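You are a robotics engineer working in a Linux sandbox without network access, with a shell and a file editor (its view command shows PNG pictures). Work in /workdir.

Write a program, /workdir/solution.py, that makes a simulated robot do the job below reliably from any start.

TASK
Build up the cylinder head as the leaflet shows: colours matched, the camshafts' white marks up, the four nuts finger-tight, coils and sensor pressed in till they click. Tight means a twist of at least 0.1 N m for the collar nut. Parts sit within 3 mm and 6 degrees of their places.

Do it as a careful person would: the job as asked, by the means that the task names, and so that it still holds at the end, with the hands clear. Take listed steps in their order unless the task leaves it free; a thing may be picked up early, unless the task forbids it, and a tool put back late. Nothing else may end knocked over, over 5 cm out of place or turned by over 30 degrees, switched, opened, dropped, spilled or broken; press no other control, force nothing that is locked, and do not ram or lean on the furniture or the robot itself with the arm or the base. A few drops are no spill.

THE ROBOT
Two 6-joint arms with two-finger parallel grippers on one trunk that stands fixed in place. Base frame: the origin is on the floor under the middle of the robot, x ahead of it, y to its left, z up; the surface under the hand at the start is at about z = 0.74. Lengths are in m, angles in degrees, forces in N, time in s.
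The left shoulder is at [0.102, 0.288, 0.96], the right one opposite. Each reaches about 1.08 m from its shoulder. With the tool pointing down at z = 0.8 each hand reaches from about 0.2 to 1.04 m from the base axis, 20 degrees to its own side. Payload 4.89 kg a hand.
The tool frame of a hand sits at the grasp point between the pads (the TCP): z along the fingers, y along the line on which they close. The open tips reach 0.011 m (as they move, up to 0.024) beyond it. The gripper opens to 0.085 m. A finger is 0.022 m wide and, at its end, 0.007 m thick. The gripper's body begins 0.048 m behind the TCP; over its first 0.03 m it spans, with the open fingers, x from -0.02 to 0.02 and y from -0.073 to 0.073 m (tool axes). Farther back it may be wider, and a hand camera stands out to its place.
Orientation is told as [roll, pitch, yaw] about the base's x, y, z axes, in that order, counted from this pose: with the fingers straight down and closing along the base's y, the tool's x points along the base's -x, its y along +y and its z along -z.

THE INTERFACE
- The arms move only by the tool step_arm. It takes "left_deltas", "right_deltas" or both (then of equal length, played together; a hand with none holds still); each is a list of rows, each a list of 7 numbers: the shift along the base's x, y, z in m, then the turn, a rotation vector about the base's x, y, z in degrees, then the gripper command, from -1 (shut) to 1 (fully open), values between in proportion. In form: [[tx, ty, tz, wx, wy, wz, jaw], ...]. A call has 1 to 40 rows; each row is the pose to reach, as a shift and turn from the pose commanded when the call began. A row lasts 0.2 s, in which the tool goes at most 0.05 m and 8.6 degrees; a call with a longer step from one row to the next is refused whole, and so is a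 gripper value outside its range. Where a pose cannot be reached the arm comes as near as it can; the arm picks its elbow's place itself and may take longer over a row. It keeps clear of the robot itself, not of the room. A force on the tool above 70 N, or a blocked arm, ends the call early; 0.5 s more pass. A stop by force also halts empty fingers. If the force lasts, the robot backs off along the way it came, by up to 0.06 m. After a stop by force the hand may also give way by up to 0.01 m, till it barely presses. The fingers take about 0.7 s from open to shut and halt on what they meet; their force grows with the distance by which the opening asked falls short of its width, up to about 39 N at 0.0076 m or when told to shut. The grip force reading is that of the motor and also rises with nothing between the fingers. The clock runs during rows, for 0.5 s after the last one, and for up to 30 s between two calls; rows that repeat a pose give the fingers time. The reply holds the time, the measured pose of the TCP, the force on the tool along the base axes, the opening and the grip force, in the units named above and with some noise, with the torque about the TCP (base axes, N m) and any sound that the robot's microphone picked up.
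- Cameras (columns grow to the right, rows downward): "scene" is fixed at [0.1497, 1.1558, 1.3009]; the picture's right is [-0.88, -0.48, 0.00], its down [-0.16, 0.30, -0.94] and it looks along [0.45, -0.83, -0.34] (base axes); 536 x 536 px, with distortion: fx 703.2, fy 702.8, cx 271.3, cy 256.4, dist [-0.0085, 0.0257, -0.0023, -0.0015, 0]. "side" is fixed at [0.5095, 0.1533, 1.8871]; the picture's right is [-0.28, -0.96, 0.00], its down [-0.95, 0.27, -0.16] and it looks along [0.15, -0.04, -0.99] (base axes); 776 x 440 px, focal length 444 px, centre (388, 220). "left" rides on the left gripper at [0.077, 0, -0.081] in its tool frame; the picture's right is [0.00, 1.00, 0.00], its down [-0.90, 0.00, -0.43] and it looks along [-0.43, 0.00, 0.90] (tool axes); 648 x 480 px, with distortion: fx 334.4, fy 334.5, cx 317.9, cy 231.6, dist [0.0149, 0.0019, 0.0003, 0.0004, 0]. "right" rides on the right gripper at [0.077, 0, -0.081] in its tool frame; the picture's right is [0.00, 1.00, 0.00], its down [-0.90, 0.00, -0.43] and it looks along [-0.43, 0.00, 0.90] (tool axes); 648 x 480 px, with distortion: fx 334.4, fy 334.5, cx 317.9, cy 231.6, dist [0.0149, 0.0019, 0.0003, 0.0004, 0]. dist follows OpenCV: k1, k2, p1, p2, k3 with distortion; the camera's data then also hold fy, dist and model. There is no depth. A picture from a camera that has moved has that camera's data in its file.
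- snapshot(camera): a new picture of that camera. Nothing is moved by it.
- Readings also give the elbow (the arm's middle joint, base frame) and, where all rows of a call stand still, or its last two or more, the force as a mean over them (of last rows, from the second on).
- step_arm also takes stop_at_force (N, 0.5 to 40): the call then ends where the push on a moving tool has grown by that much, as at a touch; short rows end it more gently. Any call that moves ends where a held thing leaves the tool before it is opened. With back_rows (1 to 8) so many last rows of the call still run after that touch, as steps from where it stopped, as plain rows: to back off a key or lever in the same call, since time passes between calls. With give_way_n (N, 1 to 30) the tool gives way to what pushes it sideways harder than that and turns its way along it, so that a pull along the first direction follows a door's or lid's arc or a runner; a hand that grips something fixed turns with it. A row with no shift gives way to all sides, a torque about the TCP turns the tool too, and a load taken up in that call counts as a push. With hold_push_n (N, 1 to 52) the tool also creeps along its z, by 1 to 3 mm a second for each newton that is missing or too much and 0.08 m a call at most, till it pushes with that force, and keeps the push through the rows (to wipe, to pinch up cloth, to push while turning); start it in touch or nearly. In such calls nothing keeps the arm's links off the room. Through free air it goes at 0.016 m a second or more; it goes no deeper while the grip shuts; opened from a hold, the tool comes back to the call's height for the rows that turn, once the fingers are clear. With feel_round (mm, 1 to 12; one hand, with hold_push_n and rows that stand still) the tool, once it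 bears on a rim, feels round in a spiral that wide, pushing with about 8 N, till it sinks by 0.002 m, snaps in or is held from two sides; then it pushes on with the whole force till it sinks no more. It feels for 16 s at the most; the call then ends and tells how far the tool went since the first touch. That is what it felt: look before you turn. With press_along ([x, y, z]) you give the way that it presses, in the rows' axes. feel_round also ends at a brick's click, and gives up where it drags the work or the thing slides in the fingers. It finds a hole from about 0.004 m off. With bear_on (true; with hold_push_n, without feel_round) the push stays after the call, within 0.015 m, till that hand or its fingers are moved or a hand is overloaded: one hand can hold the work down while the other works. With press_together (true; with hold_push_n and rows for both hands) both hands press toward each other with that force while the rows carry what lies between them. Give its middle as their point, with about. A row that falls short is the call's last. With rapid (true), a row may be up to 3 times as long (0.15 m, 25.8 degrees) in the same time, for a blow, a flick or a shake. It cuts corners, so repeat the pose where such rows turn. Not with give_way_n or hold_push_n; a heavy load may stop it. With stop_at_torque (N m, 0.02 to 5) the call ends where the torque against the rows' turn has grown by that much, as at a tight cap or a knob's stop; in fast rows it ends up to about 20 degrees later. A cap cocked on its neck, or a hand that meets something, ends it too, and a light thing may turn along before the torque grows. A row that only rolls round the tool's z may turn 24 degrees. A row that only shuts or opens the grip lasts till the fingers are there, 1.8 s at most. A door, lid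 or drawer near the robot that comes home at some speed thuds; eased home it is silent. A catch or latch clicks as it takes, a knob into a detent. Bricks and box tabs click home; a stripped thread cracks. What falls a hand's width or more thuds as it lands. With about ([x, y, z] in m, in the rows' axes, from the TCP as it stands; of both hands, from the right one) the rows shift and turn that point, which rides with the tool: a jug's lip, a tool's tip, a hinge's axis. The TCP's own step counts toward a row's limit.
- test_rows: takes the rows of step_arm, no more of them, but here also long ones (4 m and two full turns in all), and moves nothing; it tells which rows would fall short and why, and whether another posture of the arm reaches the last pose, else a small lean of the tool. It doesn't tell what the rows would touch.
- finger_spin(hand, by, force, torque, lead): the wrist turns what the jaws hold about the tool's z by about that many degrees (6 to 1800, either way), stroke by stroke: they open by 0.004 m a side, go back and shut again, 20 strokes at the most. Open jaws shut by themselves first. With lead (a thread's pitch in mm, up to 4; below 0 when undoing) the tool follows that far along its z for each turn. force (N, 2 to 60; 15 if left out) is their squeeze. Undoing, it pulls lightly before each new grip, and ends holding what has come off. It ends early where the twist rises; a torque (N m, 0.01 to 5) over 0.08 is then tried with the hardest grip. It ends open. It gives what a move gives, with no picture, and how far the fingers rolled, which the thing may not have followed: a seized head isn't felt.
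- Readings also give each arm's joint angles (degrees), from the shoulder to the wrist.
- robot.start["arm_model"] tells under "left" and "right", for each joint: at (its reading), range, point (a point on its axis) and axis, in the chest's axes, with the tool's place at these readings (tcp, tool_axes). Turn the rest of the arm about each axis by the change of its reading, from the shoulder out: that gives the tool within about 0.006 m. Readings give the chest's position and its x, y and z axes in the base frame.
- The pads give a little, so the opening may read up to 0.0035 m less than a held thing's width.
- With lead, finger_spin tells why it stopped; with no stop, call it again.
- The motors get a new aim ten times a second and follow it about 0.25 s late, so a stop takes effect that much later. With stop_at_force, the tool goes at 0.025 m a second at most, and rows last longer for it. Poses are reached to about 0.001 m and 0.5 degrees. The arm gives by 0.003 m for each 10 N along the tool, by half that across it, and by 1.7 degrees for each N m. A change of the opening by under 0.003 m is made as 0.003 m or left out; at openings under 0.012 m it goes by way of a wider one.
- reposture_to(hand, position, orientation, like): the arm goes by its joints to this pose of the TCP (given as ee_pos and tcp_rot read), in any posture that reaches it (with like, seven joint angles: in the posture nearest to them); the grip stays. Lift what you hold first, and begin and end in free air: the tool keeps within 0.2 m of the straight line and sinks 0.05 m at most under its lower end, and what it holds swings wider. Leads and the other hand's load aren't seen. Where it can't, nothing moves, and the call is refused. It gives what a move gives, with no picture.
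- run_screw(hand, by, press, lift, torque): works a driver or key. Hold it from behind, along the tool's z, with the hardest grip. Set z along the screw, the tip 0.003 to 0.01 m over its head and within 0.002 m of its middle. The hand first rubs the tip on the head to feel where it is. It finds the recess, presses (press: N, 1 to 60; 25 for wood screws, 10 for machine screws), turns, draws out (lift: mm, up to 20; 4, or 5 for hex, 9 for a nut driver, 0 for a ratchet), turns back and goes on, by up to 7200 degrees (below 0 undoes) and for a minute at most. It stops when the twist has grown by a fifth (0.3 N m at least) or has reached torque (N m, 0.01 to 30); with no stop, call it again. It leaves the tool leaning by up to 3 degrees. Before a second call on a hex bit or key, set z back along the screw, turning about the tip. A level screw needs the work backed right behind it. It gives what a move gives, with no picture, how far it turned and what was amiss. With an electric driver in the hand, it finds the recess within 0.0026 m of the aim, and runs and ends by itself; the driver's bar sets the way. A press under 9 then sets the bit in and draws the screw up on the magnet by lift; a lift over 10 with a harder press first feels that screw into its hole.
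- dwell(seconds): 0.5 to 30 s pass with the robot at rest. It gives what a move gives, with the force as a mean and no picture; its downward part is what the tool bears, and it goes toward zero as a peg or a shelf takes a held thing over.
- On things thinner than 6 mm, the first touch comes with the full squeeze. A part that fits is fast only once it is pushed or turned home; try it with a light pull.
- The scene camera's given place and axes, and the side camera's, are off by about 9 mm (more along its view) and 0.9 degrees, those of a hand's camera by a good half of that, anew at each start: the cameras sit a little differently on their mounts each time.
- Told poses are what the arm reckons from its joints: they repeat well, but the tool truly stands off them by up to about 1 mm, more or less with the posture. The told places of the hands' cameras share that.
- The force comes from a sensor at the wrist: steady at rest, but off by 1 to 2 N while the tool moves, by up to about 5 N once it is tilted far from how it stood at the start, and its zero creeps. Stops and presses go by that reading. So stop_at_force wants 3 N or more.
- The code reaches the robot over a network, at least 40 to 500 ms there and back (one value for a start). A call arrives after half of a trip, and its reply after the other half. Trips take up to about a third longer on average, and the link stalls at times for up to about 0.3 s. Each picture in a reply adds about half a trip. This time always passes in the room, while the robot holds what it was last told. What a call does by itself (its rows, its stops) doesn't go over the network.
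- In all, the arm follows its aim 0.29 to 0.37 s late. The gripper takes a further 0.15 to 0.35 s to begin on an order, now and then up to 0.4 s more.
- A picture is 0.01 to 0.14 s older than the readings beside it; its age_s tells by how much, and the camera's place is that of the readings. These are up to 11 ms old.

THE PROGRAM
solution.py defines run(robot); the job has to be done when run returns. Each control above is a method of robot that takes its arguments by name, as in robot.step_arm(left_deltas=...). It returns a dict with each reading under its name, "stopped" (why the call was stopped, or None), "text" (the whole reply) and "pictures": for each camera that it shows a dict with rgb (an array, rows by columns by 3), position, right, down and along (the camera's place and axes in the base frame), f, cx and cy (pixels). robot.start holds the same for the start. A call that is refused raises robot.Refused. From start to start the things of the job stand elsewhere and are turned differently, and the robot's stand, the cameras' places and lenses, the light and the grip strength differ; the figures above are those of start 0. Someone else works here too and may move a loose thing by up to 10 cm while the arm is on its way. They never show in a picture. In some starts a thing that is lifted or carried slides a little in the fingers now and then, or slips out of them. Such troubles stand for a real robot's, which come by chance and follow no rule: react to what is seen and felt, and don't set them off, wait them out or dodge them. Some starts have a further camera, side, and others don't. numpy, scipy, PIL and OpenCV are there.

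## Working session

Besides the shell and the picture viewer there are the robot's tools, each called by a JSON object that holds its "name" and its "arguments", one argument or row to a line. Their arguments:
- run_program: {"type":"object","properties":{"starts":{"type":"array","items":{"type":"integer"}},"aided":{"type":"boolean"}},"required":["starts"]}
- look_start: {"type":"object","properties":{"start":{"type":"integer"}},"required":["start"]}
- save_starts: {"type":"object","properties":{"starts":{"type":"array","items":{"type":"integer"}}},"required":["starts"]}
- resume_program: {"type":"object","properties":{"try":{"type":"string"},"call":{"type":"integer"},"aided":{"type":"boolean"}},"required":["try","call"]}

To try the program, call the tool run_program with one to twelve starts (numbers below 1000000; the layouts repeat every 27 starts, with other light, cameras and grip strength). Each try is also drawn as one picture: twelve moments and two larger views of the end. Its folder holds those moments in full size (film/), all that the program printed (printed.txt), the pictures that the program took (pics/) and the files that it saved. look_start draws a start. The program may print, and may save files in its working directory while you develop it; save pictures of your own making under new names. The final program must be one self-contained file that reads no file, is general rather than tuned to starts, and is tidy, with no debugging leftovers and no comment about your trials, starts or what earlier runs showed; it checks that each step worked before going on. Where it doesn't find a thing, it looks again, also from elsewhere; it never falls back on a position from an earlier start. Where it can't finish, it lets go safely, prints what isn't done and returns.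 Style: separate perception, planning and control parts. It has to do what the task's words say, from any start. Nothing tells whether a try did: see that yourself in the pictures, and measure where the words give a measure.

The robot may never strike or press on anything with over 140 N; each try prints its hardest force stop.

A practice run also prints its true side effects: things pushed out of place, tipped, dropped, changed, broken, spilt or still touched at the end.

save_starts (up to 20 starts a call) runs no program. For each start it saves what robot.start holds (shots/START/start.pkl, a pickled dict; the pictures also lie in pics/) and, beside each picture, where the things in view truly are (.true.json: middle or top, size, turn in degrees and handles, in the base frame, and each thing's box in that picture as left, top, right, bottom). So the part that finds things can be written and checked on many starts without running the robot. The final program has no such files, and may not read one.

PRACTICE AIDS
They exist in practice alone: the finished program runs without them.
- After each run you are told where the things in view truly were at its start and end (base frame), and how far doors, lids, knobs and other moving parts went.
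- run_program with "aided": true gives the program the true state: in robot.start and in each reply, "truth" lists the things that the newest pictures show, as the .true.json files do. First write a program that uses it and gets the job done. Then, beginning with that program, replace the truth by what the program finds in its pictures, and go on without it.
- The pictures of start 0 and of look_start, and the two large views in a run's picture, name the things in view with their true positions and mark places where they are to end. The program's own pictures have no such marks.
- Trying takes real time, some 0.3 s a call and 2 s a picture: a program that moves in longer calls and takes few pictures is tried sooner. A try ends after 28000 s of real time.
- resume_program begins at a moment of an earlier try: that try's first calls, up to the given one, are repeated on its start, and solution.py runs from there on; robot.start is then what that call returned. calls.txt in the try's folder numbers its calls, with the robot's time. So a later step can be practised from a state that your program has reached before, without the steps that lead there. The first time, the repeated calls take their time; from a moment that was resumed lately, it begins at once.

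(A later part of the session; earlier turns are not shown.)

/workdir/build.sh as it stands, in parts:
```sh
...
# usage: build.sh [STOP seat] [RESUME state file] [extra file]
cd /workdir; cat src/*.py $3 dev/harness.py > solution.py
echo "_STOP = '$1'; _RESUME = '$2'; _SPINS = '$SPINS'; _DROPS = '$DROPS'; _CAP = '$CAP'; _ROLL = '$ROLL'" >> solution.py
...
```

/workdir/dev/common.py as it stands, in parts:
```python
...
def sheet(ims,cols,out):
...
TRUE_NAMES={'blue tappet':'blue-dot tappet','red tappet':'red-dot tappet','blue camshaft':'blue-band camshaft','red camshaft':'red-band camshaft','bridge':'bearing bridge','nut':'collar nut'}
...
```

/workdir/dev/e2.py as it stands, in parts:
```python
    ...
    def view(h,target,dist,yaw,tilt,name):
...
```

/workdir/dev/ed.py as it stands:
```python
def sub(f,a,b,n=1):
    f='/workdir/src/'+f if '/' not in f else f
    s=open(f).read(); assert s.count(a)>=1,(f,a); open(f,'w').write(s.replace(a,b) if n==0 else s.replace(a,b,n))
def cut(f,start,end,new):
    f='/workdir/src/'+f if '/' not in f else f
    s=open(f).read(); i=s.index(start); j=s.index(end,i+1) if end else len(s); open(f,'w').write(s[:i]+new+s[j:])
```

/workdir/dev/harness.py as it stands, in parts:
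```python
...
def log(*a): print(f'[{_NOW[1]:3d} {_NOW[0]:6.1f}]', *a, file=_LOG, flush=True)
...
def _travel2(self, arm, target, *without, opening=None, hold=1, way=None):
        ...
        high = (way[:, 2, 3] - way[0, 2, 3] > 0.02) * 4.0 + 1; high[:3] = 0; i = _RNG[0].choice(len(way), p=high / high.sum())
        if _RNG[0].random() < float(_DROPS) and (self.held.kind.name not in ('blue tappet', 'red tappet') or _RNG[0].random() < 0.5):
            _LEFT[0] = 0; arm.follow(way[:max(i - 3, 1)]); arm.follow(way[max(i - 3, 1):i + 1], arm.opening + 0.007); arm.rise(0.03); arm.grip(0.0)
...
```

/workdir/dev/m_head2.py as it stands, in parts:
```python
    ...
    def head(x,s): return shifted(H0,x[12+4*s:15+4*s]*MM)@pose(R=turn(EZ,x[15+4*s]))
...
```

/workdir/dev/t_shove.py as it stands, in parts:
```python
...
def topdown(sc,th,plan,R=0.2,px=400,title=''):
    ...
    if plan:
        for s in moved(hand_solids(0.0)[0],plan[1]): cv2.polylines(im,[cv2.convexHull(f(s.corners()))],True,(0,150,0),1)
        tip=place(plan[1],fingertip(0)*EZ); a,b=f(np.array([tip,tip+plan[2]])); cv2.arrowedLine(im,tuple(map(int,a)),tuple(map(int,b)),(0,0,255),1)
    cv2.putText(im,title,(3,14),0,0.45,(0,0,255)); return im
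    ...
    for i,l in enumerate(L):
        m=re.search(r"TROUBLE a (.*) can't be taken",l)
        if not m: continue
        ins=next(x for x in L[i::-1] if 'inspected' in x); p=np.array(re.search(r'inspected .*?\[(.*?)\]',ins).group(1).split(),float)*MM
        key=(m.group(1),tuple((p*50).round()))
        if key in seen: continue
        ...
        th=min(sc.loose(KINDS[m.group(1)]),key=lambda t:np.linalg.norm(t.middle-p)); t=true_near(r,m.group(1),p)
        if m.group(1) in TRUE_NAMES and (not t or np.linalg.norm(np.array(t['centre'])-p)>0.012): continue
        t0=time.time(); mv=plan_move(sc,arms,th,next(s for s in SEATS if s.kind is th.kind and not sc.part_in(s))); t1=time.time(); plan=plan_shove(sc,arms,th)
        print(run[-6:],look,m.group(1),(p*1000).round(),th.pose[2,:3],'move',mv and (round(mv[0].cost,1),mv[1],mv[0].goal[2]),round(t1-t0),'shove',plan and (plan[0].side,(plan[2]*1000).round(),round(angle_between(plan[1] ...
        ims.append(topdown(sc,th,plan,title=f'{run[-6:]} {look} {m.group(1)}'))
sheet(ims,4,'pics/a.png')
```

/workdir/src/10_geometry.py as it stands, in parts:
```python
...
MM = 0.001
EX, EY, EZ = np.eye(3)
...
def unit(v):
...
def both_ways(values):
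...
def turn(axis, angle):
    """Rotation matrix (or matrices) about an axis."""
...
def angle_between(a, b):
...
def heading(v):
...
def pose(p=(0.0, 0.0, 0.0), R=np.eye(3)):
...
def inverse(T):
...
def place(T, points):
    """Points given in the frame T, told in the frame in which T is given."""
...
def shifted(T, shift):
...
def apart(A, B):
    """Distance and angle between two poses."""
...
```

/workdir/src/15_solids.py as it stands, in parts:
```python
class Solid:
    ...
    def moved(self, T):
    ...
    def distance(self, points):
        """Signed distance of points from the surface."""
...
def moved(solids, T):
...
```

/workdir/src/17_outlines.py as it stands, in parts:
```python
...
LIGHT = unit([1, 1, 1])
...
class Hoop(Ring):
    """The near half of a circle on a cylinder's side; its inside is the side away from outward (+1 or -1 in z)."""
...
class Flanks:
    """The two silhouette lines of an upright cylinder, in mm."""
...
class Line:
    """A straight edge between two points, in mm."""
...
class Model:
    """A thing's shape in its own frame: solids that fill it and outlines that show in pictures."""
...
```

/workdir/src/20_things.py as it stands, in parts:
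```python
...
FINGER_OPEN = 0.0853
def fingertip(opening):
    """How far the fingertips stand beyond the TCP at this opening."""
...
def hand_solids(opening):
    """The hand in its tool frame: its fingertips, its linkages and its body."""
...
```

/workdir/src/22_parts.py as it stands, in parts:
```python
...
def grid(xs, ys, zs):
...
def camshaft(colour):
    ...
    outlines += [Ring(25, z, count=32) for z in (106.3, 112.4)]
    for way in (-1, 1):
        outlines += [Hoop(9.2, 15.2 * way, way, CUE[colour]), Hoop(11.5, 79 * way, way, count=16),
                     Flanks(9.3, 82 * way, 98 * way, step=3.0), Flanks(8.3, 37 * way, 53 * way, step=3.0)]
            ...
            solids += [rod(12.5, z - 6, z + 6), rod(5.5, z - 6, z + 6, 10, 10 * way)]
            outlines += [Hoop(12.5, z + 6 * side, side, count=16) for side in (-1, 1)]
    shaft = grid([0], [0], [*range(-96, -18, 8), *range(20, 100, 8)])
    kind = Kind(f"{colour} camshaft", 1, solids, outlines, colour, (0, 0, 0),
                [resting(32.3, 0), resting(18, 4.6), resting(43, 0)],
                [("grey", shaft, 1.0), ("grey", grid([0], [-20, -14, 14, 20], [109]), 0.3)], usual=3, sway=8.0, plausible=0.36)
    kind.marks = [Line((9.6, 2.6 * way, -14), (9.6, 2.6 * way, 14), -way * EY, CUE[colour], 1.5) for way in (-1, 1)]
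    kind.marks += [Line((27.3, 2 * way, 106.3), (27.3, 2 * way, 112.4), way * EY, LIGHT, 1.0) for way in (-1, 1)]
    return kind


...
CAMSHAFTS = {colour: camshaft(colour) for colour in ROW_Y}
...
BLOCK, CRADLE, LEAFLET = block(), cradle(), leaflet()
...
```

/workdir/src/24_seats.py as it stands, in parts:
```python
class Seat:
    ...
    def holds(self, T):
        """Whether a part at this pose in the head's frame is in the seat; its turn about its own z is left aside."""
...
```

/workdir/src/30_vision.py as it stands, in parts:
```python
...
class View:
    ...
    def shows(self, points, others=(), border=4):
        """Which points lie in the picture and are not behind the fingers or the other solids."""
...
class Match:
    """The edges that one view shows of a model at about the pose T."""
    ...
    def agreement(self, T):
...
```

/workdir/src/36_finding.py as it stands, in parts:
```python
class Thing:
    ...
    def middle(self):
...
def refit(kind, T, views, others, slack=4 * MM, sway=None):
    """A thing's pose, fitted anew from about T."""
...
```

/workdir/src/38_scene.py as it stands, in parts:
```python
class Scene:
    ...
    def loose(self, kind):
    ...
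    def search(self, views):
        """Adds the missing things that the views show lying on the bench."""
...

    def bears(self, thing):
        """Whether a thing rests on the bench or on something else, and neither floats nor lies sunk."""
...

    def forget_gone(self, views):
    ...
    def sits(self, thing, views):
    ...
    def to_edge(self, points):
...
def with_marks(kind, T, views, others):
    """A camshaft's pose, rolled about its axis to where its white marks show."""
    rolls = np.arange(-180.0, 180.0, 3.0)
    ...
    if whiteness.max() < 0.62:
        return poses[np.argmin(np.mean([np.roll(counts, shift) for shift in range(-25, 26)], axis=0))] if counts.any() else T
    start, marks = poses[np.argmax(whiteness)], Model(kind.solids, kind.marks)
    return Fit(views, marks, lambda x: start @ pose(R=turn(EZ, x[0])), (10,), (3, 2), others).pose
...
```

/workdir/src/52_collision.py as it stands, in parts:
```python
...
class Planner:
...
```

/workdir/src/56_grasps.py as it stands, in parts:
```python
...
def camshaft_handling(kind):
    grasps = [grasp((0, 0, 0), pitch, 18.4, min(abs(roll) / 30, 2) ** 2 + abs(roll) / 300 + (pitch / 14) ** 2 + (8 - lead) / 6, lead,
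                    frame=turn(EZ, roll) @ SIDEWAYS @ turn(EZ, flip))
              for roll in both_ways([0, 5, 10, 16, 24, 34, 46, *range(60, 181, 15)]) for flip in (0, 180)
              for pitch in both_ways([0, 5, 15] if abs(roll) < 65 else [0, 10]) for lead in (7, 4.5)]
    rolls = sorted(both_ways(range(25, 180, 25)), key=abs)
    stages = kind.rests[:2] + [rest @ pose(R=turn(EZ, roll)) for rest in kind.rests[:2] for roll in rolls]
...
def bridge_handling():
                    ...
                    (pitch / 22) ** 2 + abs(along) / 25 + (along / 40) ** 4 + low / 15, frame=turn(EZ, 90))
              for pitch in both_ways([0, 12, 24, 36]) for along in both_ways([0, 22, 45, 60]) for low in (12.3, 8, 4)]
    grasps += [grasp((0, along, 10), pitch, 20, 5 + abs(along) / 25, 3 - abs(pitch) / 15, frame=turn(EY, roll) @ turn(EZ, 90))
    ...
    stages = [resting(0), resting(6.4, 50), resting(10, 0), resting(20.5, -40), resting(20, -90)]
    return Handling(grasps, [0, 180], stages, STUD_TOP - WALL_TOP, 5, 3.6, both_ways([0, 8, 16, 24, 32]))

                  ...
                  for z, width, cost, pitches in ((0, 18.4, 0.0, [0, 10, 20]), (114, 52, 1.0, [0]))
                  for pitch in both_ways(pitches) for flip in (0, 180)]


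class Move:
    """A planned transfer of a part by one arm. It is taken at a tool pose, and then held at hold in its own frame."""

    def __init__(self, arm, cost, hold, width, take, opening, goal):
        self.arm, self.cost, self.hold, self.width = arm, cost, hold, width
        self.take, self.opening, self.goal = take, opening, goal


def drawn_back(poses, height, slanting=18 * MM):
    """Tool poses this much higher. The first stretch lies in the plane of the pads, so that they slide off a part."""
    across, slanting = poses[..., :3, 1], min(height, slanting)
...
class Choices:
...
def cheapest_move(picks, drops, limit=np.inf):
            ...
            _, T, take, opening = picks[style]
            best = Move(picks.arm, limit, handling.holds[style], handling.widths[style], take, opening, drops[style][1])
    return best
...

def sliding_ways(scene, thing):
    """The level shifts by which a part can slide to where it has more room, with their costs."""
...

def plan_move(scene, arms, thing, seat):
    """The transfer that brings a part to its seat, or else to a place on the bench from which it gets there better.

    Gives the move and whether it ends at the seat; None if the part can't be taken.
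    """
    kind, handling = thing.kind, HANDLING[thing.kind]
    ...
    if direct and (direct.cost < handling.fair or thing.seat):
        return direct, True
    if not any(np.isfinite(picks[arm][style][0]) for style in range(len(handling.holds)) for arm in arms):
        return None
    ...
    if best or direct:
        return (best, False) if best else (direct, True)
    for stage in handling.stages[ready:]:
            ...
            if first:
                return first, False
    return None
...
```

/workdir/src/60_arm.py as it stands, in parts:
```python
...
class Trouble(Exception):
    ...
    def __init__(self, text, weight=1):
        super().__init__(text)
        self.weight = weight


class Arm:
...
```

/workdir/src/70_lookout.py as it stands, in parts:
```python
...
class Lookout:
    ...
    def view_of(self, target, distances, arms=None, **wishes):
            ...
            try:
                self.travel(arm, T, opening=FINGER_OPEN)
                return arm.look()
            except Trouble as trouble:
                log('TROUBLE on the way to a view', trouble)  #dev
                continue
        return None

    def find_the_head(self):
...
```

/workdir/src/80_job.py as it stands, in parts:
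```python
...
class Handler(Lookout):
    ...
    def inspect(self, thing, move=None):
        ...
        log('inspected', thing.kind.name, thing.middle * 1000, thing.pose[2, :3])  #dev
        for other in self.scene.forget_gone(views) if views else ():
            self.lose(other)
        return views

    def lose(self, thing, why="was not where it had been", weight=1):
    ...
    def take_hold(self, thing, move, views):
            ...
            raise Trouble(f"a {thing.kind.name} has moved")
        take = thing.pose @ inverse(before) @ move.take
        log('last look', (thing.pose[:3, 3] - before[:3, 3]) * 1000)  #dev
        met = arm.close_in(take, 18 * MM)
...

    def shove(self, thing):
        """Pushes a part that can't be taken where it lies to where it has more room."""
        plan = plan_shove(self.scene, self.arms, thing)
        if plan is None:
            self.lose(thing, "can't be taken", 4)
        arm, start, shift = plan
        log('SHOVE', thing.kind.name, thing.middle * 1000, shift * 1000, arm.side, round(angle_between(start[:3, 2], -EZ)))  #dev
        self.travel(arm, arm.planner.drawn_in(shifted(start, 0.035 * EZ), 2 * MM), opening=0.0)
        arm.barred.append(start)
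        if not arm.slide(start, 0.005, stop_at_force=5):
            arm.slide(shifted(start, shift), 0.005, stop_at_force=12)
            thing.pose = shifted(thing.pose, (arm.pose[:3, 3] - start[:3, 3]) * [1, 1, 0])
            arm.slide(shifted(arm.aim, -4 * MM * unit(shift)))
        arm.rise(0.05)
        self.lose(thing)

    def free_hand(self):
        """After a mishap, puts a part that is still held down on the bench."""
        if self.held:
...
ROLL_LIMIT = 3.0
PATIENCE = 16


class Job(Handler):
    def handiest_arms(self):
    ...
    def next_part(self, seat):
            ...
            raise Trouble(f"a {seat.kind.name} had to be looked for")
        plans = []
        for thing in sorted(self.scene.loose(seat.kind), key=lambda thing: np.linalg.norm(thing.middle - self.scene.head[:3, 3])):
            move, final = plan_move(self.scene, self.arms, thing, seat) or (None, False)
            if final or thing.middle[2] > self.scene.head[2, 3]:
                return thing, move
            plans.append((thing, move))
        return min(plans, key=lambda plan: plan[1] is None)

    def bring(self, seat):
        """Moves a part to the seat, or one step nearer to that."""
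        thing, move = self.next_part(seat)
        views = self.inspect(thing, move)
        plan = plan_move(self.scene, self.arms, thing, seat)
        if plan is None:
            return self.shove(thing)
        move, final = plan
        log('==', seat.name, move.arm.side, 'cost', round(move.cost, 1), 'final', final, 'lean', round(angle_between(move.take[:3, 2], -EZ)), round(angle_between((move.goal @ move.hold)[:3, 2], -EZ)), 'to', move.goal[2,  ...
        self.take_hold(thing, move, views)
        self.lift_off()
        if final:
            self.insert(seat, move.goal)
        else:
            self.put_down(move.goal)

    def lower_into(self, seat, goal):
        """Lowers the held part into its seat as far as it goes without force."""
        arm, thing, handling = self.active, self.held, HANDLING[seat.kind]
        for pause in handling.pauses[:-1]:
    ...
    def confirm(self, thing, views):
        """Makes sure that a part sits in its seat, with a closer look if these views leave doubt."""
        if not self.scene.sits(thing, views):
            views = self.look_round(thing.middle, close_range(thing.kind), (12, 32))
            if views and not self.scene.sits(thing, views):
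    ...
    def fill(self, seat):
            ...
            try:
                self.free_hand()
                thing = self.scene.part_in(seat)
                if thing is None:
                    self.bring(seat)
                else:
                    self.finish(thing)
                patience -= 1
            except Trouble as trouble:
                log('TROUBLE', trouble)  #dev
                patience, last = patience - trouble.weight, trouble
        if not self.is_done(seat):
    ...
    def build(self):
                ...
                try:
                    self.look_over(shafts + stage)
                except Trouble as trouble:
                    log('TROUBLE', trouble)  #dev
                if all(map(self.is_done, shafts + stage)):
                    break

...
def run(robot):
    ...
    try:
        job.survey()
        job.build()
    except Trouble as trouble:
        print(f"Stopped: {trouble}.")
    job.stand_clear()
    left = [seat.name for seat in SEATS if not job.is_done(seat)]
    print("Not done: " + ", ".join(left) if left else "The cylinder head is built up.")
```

```bash
cd /workdir; python3 - <<'E'
exec(open('dev/ed.py').read())
# roll from the lobes' noses
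sub('22_parts.py','''    kind.marks += [Line((27.3, 2 * way, 106.3), (27.3, 2 * way, 112.4), way * EY, LIGHT, 1.0) for way in (-1, 1)]
''','''    kind.marks += [Line((27.3, 2 * way, 106.3), (27.3, 2 * way, 112.4), way * EY, LIGHT, 1.0) for way in (-1, 1)]
    kind.noses = Model(solids, noses)
''')
sub('22_parts.py','''    for way in (-1, 1):
        outlines += [Hoop(9.2, 15.2''','''    noses = []
    for way in (-1, 1):
        outlines += [Hoop(9.2, 15.2''')
sub('22_parts.py','''            outlines += [Hoop(12.5, z + 6 * side, side, count=16) for side in (-1, 1)]
''','''            outlines += [Hoop(12.5, z + 6 * side, side, count=16) for side in (-1, 1)]
            noses += [Hoop(5.5, z + 6 * side, side, count=12, x=10, y=10 * way) for side in (-1, 1)]
            noses += [Flanks(5.5, z - 4.5, z + 4.5, x=10, y=10 * way)]
''')
sub('38_scene.py','''    """A camshaft's pose, rolled about its axis to where its white marks show."""''','''    """A camshaft's pose, rolled about its axis to where its white marks show, or else the noses of its lobes."""''')
sub('38_scene.py','''        return poses[np.argmin(np.mean([np.roll(counts, shift) for shift in range(-25, 26)], axis=0))] if counts.any() else T
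''','''        matches = [[Match(view, kind.noses, rolled, 2, others) for view in views] for rolled in poses]
        merits = [sum(match.agreement(rolled) - 0.35 * len(match.points) for match in row) for rolled, row in zip(poses, matches)]
        merits = uniform_filter1d(np.array(merits) - 1.5 * counts + 3.0 * (np.abs(rolls) < 8), 5, mode="wrap")
        return poses[np.argmax(merits)] if counts.any() else T
''')
# cradle
sub('38_scene.py','''    def bears(self, thing):''','''    def refresh(self, thing, views):
        """Takes anew the pose of a thing that may have been nudged, if the views show it well."""
        if np.mean([view.shows(place(thing.pose, thing.kind.skin)).mean() for view in views]) > 0.5:
            fit = refit(thing.kind, thing.pose, views, self.solids(thing), 5 * MM)
            if fit.quality > 0.6:
                thing.pose = fit.pose

    def bears(self, thing):''')
sub('80_job.py','''        for other in self.scene.forget_gone(views) if views else ():
            self.lose(other)
        return views
''','''        for other in self.scene.forget_gone(views):
            self.lose(other)
        for cradle in self.scene.loose(CRADLE) if views else ():
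            self.scene.refresh(cradle, views)
        return views
''')
# moves know whether they end at the seat
sub('56_grasps.py','''    """A planned transfer of a part by one arm. It is taken at a tool pose, and then held at hold in its own frame."""

    def __init__(self, arm, cost, hold, width, take, opening, goal):
        self.arm, self.cost, self.hold, self.width = arm, cost, hold, width
        self.take, self.opening, self.goal = take, opening, goal
''','''    """A planned transfer of a part by one arm. It is taken at a tool pose, and then held at hold in its own frame.

    A final move ends in the part's seat.
    """

    def __init__(self, arm, cost, hold, width, take, opening, goal, final):
        self.arm, self.cost, self.hold, self.width = arm, cost, hold, width
        self.take, self.opening, self.goal, self.final = take, opening, goal, final
''')
sub('56_grasps.py','take, opening, drops[style][1])','take, opening, drops[style][1], drops.seated)')
sub('56_grasps.py','''    """The transfer that brings a part to its seat, or else to a place on the bench from which it gets there better.

    Gives the move and whether it ends at the seat; None if the part can't be taken.
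    """''','''    """The move that brings a part to its seat, or else to a place from which it gets there better; or None."""''')
sub('56_grasps.py','''        return direct, True
    if not any''','''        return direct
    if not any''')
sub('56_grasps.py','''        return (best, False) if best else (direct, True)''','''        return best or direct''')
sub('56_grasps.py','''                return first, False''','''                return first''')
cut('80_job.py','''        plans = []
        for thing in sorted(self.scene.loose(seat.kind)''','''    def lower_into''','''        plans = []
        for thing in sorted(self.scene.loose(seat.kind), key=lambda thing: np.linalg.norm(thing.middle - self.scene.head[:3, 3])):
            move = plan_move(self.scene, self.arms, thing, seat)
            if (move and move.final) or thing.middle[2] > self.scene.head[2, 3]:
                return thing, move
            plans.append((thing, move))
        return min(plans, key=lambda plan: plan[1] is None)

    def bring(self, seat):
        """Moves a part to the seat, or one step nearer to that."""
        thing, move = self.next_part(seat)
        if thing.kind in CAMSHAFTS.values() and move and not move.final:
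            for cradle in self.scene.loose(CRADLE):
                self.inspect(cradle)
        views = self.inspect(thing, move)
        move = plan_move(self.scene, self.arms, thing, seat)
        if move is None:
            return self.shove(thing)
        log('==', seat.name, move.arm.side, 'cost', round(move.cost, 1), 'final', move.final, 'lean', round(angle_between(move.take[:3, 2], -EZ)), round(angle_between((move.goal @ move.hold)[:3, 2], -EZ)), 'to', move.goal[2, :3])  #dev
        self.take_hold(thing, move, views)
        self.lift_off()
        if move.final:
            self.insert(seat, move.goal)
        else:
            self.put_down(move.goal)

''')
# last look
sub('80_job.py','''        take = thing.pose @ inverse(before) @ move.take
''','''        if apart(before, thing.pose)[1] > 6:
            thing.pose = shifted(before, thing.pose[:3, 3] - before[:3, 3])
        take = thing.pose @ inverse(before) @ move.take
''')
sub('80_job.py','''        if not self.scene.sits(thing, views):
            views = self.look_round''','''        if not (views and self.scene.sits(thing, views)):
            views = self.look_round''')
# grasps
sub('56_grasps.py','''    grasps = [grasp((0, 0, 0), pitch, 18.4, min(abs(roll) / 30, 2) ** 2 + abs(roll) / 300 + (pitch / 14) ** 2 + (8 - lead) / 6, lead,
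                    frame=turn(EZ, roll) @ SIDEWAYS @ turn(EZ, flip))
              for roll in both_ways([0, 5, 10, 16, 24, 34, 46, *range(60, 181, 15)]) for flip in (0, 180)
              for pitch in both_ways([0, 5, 15] if abs(roll) < 65 else [0, 10]) for lead in (7, 4.5)]
''','''    grasps = [grasp((0, 0, along), pitch, 18.4,
                    min(abs(roll) / 30, 2) ** 2 + abs(roll) / 300 + (pitch / 14) ** 2 + (8 - lead) / 6 + abs(along) / 6, lead,
                    frame=turn(EZ, roll) @ SIDEWAYS @ turn(EZ, flip))
              for roll in both_ways([0, 5, 10, 16, 24, 34, 46, *range(60, 181, 15)]) for flip in (0, 180)
              for pitch in both_ways([0, 5, 15] if abs(roll) < 65 else [0, 10]) for lead in (7, 4.5)
              for along in both_ways([0, 6] if pitch == 0 and lead == 7 else [0])]
''')
sub('56_grasps.py','for low in (12.3, 8, 4)]','for low in (13.2, 8, 4)]')
sub('56_grasps.py','both_ways([0, 8, 16, 24, 32]))','both_ways([0, 8, 16, 24, 32]), release=4.5)')
sub('56_grasps.py','''                  for pitch in both_ways(pitches) for flip in (0, 180)]
''','''                  for pitch in both_ways(pitches) for flip in (0, 180)]
DRAGGING_HOLDS = np.array([grasp((0, 0, z), pitch, 18.4, 0.0, 5, frame=turn(EZ, roll) @ SIDEWAYS @ turn(EZ, flip))[0]
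                           for z in (-93, 0, 92.6) for pitch in both_ways([0, 15, 30]) for roll in range(0, 360, 12) for flip in (0, 180)])
''')
cut('56_grasps.py','def sliding_ways','def plan_move','''def easily_taken(scene, arms, thing, T):
    """Whether a hand would have ample room to take a part that lay at T."""
    handling = HANDLING[thing.kind]
    for arm, width in product(arms, np.unique(handling.widths)):
        poses = (T @ handling.spins[::2, None] @ handling.holds[handling.widths == width]).reshape(-1, 4, 4)
        obstacles = surroundings(scene, arms, arm, thing) + moved(thing.kind.solids, T)
        if rate(arm, poses, width + 16 * MM, obstacles, 0.02, 18 * MM).min() < 1.8:
            return True
    return False


def sliding_ways(scene, thing):
    """The level shifts by which a part can slide, with their costs. The more room it has at the end, the better."""
    skin, solids = place(thing.pose, thing.kind.skin), scene.solids(thing)
    lengths, ways = np.arange(0.0, 0.25, 0.01), []
    for way in turn(EZ, heading(thing.pose[:3, :3] @ thing.kind.axis) + np.arange(0, 360, 15)) @ EX:
        tracks = skin + lengths[:, None, None] * way
        room = np.min([solid.distance(tracks).min(1) for solid in solids], axis=0)
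        inside = scene.to_edge(tracks).min(1)
        free = np.logical_and.accumulate((room > min(room[0], 0.0) - 3 * MM) & (inside > min(inside[0] - 2 * MM, 0.04)))
        costs = lengths / 0.05 + np.maximum(0.025 - room, 0.0) / 0.006
        ways += [(costs[i], lengths[i] * way) for i in np.flatnonzero(free)[2::2]]
    return sorted(ways, key=lambda option: option[0])


def pushing_poses(thing, way):
    """Tool poses with the shut fingertips behind a part that is to go this way, and their costs."""
    skin, turns = place(thing.pose, thing.kind.skin) - thing.middle, orientations((0, 15, 30, 45), 30)
    aside = np.cross(EZ, way)
    rear = skin[np.abs(skin @ aside) < 9 * MM]
    rear = rear[rear @ way < np.min(rear @ way) + 8 * MM]
    heights = np.linspace(rear[:, 2].min() + 3 * MM, rear[:, 2].max() - 4 * MM, 3)
    tips = thing.middle + (grid([np.min(rear @ way) / MM - 15], [-7, 0, 7], heights / MM) * MM) @ np.array([way, aside, EZ])
    poses = pose(tips[:, None] - fingertip(0.0) * turns[:, :, 2], turns).reshape(-1, 4, 4)
    return poses, np.repeat(np.abs((tips - thing.middle) @ aside) / 0.01 + (tips[:, 2] - tips[:, 2].min()) / 0.01, len(turns))


def plan_stroke(scene, arms, thing, shift):
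    """The arm, its opening, its first tool pose and its shift that slide a part so far; or None.

    A camshaft is dragged by a grip if it can be, and all else is pushed with the shut fingers.
    """
    means = [(0.0, *pushing_poses(thing, unit(shift)), shift + 8 * MM * unit(shift))]
    if thing.kind in CAMSHAFTS.values():
        means.insert(0, (28 * MM, thing.pose @ DRAGGING_HOLDS, 0.0, shift))
    for (opening, poses, extra, stroke), arm in product(means, arms):
        obstacles = surroundings(scene, arms, arm, thing)
        costs = extra + rate(arm, poses, opening, obstacles + thing.solids, 0.02, 18 * MM)
        for i in np.argsort(costs)[:min(30, np.isfinite(costs).sum())]:
            way = shifted(np.tile(poses[i], (12, 1, 1)), np.linspace(0, 1, 12)[:, None] * stroke)
            if np.isfinite(rate(arm, way, opening, obstacles, 0.02, 18 * MM)).all():
                return arm, opening, poses[i], stroke
    return None


def plan_shove(scene, arms, thing):
    """The stroke that slides a part to where it can be taken, or else to where it has most room; or None."""
    ways, cramped = [shift for _, shift in sliding_ways(scene, thing)], []
    for shift in ways:
        if len(cramped) < 40 and all(np.linalg.norm(shift - other) > 0.015 for other in cramped):
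            plan = easily_taken(scene, arms, thing, shifted(thing.pose, shift)) and plan_stroke(scene, arms, thing, shift)
            if plan:
                return plan
            cramped.append(shift)
    return next(filter(None, (plan_stroke(scene, arms, thing, shift) for shift in cramped)), None)


''')
cut('80_job.py','    def shove(self, thing):','    def free_hand','''    def shove(self, thing):
        """Slides a part that can't be taken where it lies to where it has more room."""
        plan = plan_shove(self.scene, self.arms, thing)
        if plan is None:
            self.lose(thing, "can't be taken", 4)
        arm, opening, start, shift = plan
        log('SHOVE', thing.kind.name, thing.middle * 1000, shift * 1000, arm.side, opening, round(angle_between(start[:3, 2], -EZ)))  #dev
        self.travel(arm, arm.planner.drawn_in(drawn_back(start, 0.035), 2 * MM), opening=opening)
        arm.barred.append(start)
        if not arm.close_in(start, 18 * MM):
            arm.grip(0.0)
            arm.slide(shifted(start, shift), 0.005, stop_at_force=12)
            thing.pose = shifted(thing.pose, (arm.pose[:3, 3] - start[:3, 3]) * [1, 1, 0])
            arm.follow(shifted(arm.aim, -(0 if opening else 4 * MM) * unit(shift))[None], opening)
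        arm.withdraw()
        self.lose(thing)

''')
sub('80_job.py','''    try:
        job.survey()
        job.build()
    except Trouble as trouble:
        print(f"Stopped: {trouble}.")
    job.stand_clear()''','''    try:
        job.survey()
        job.build()
    except MISHAPS as trouble:
        log(_tb.format_exc())  #dev
        print(f"Stopped: {trouble}.")
    job.stand_clear()''')
sub('80_job.py','''            except Trouble as trouble:
                log('TROUBLE', trouble)  #dev
                patience, last = patience - trouble.weight, trouble''','''            except MISHAPS as trouble:
                log('TROUBLE', trouble if isinstance(trouble, Trouble) else 'ODD ' + _tb.format_exc())  #dev
                patience, last = patience - getattr(trouble, "weight", 3), trouble''')
sub('80_job.py','''                try:
                    self.look_over(shafts + stage)
                except Trouble as trouble:
                    log('TROUBLE', trouble)  #dev
''','''                with suppress(*MISHAPS):
                    self.look_over(shafts + stage)
''')
sub('80_job.py','''            try:
                self.free_hand()
                return self.active and self.park(self.active)
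            except Trouble:
                continue
''','''            with suppress(*MISHAPS):
                self.free_hand()
                return self.active and self.park(self.active)
''')
sub('80_job.py','''PATIENCE = 16
''','''PATIENCE = 16
# A fit or a plan that is left with nothing to go on fails in one of the latter ways.
MISHAPS = (Trouble, ValueError, IndexError)
''')
sub('70_lookout.py','''            try:
                self.travel(arm, T, opening=FINGER_OPEN)
                return arm.look()
            except Trouble as trouble:
                log('TROUBLE on the way to a view', trouble)  #dev
                continue
''','''            with suppress(Trouble):
                self.travel(arm, T, opening=FINGER_OPEN)
                return arm.look()
''')
sub('60_arm.py','''        self.weight = weight
''','''        self.weight = weight
        log('RAISED', text)  #dev
''')
E
head -22 src/10_geometry.py; grep -n "TROUBLE" dev/sum.py
```

```text
from functools import cached_property, lru_cache
from itertools import product

import cv2
import numpy as np
from scipy.ndimage import maximum_filter, minimum_filter, uniform_filter1d
from scipy.sparse import csr_matrix
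from scipy.sparse.csgraph import dijkstra
from scipy.spatial.transform import Rotation

# ======================================================================================
# GEOMETRY: poses are 4 x 4 matrices, lengths are in m and angles in degrees
# ======================================================================================

MM = 0.001
EX, EY, EZ = np.eye(3)
TOOL_DOWN = np.diag([-1.0, 1.0, -1.0])


def unit(v):
    v = np.asarray(v, float)
    return v / np.maximum(np.linalg.norm(v, axis=-1, keepdims=True), 1e-12)
15:        elif not re.search(r'TROUBLE|FORCED|SHOVE|DROP|MISSED|SLID|FOUND|CANDID|GAVE|TRUE UP|FELT|Error|Trouble|real time|found|spun|final False|ODD|DRAG',l): continue
```

```bash
cd /workdir; python3 - <<'E'
exec(open('dev/ed.py').read())
sub('10_geometry.py','from functools import','from contextlib import suppress\nfrom functools import')
sub('80_job.py',"log('TROUBLE', trouble if isinstance(trouble, Trouble) else 'ODD ' + _tb.format_exc())  #dev","isinstance(trouble, Trouble) or log('ODD ' + _tb.format_exc())  #dev")
sub('60_arm.py',"log('RAISED', text)","log('TROUBLE', text)")
sub('dev/t_shove.py','''m=re.search(r"TROUBLE a (.*) can't be taken",l)''','''m=re.search(r"TROUBLE a (.*) can't be taken",l) or re.search(r"SHOVE ([a-z ]*) \\[",l)''')
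sub('dev/t_shove.py',"(p*50).round()","(p*25).round()")
sub('dev/t_shove.py',"        if m.group(1) in TRUE_NAMES and (not t","        if r['truth'] and m.group(1) in TRUE_NAMES and (not t")
sub('dev/t_shove.py',"(round(mv[0].cost,1),mv[1],mv[0].goal[2])","(round(mv.cost,1),mv.final,mv.goal[2])")
sub('dev/t_shove.py',"(plan[2]*1000).round(),round(angle_between(plan[1][:3,2],-EZ))","plan[1],(plan[3]*1000).round(),round(angle_between(plan[2][:3,2],-EZ))")
sub('dev/t_shove.py',"moved(hand_solids(0.0)[0],plan[1])","moved(hand_solids(plan[1])[0],plan[2])")
sub('dev/t_shove.py',"tip=place(plan[1],fingertip(0)*EZ); a,b=f(np.array([tip,tip+plan[2]]))","tip=place(plan[2],fingertip(0)*EZ); a,b=f(np.array([tip,tip+plan[3]]))")
sub('dev/t_shove.py',"sheet(ims,4,","sheet(ims[:12],4,")
E
timeout 560 python3 dev/t_shove.py 018 015 016 017 2>&1 | cut -c1-200
```

```text
start2 381 blue camshaft [801. -31. 829.] [ 0.62 -0.78  0.  ] move (np.float64(10.6), False, array([1.  , 0.  , 0.  , 0.77])) 15 shove None 140
start3 1110 red camshaft [728. 142. 759.] [-0.99 -0.11  0.08] move (np.float64(11.3), False, array([ 0.26,  0.97, -0.  ,  0.77])) 15 shove ('left', 0.028, array([-20.,  -2.,   0.]), 7) 2
start5 118 blue camshaft [857. 128. 758.] [ 0.8  -0.59  0.08] move None 6 shove ('left', 0.028, array([ 32., -25.,   0.]), 4) 2
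start5 775 coil [815. -20. 754.] [1.   0.   0.06] move None 5 shove None 135
start5 922 coil [815. -20. 754.] [1.   0.   0.05] move None 5 shove None 139
tart34 143 nut [1078. -196.  747.] [ 0.63 -0.03 -0.78] move None 1 shove None 7
tart41 135 nut [1110. -148.  804.] [-0.83  0.04  0.56] move None 1 shove None 5
tart74 69 blue camshaft [911.  83. 759.] [0.99 0.08 0.08] move None 6 shove ('left', 0.0, array([ 59., -66.,   0.]), 15) 8
tart74 88 blue camshaft [906. 101. 759.] [ 0.98 -0.17  0.07] move None 6 shove ('left', 0.028, array([-38.,  47.,   0.]), 5) 11
tart74 332 blue camshaft [896. 100. 759.] [-0.01 -1.    0.09] move None 5 shove ('left', 0.028, array([-33.,  50.,   0.]), 7) 9
```

View /workdir/pics/a.png

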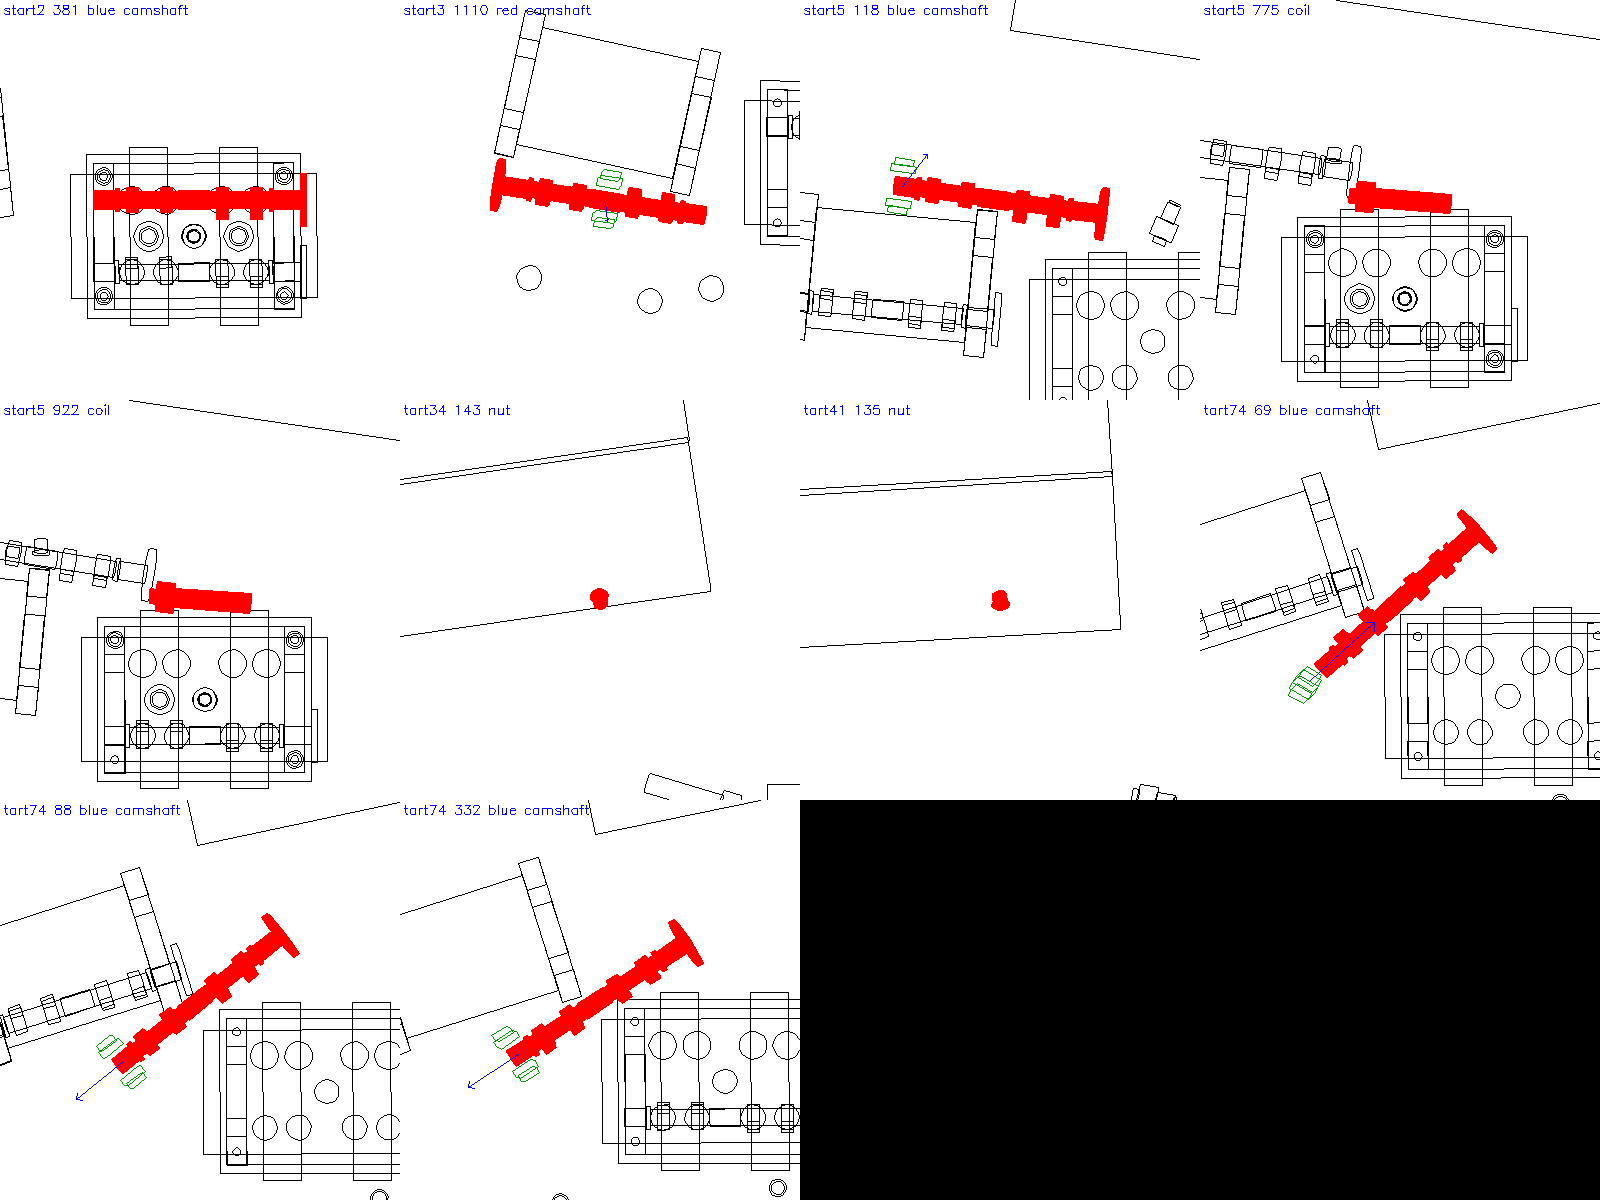

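```bash
cd /workdir; cat build.sh; python3 - <<'E'
exec(open('dev/ed.py').read())
sub('dev/harness.py',"if _RNG[0].random() < float(_DROPS) and","if _RNG[0].random() < float(_DROPS) and any(k in self.held.kind.name for k in (globals().get('_ONLY') or '').split(',')) and")
E
sed -i 's/echo "_DROPS/echo "_ONLY = \x27$ONLY\x27"; echo "_DROPS/' build.sh; cat build.sh
```

```text
#!/bin/bash
# usage: build.sh [STOP seat] [RESUME state file] [extra file]
cd /workdir; cat src/*.py $3 dev/harness.py > solution.py
echo "_STOP = '$1'; _RESUME = '$2'; _SPINS = '$SPINS'; _DROPS = '$DROPS'; _CAP = '$CAP'; _ROLL = '$ROLL'" >> solution.py
python3 -c "import ast;ast.parse(open('solution.py').read())"
[ -n "$2" ] && python3 -c "import pickle;print('call',pickle.load(open('$2','rb'))['call'])"; true
#!/bin/bash
# usage: build.sh [STOP seat] [RESUME state file] [extra file]
cd /workdir; cat src/*.py $3 dev/harness.py > solution.py
echo "_STOP = '$1'; _RESUME = '$2'; _SPINS = '$SPINS'; _DROPS = '$DROPS'; _CAP = '$CAP'; _ROLL = '$ROLL'" >> solution.py
python3 -c "import ast;ast.parse(open('solution.py').read())"
[ -n "$2" ] && python3 -c "import pickle;print('call',pickle.load(open('$2','rb'))['call'])"; true
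```

```bash
cd /workdir; sed -i "s/_ROLL = '\$ROLL'\"/_ROLL = '\$ROLL'; _ONLY = '\$ONLY'\"/" build.sh; ONLY=camshaft DROPS=0.9 CAP=2200 ./build.sh "bridge 1"; tail -1 solution.py
```

```text
_STOP = 'bridge 1'; _RESUME = ''; _SPINS = ''; _DROPS = '0.9'; _CAP = '2200'; _ROLL = ''; _ONLY = 'camshaft'
```

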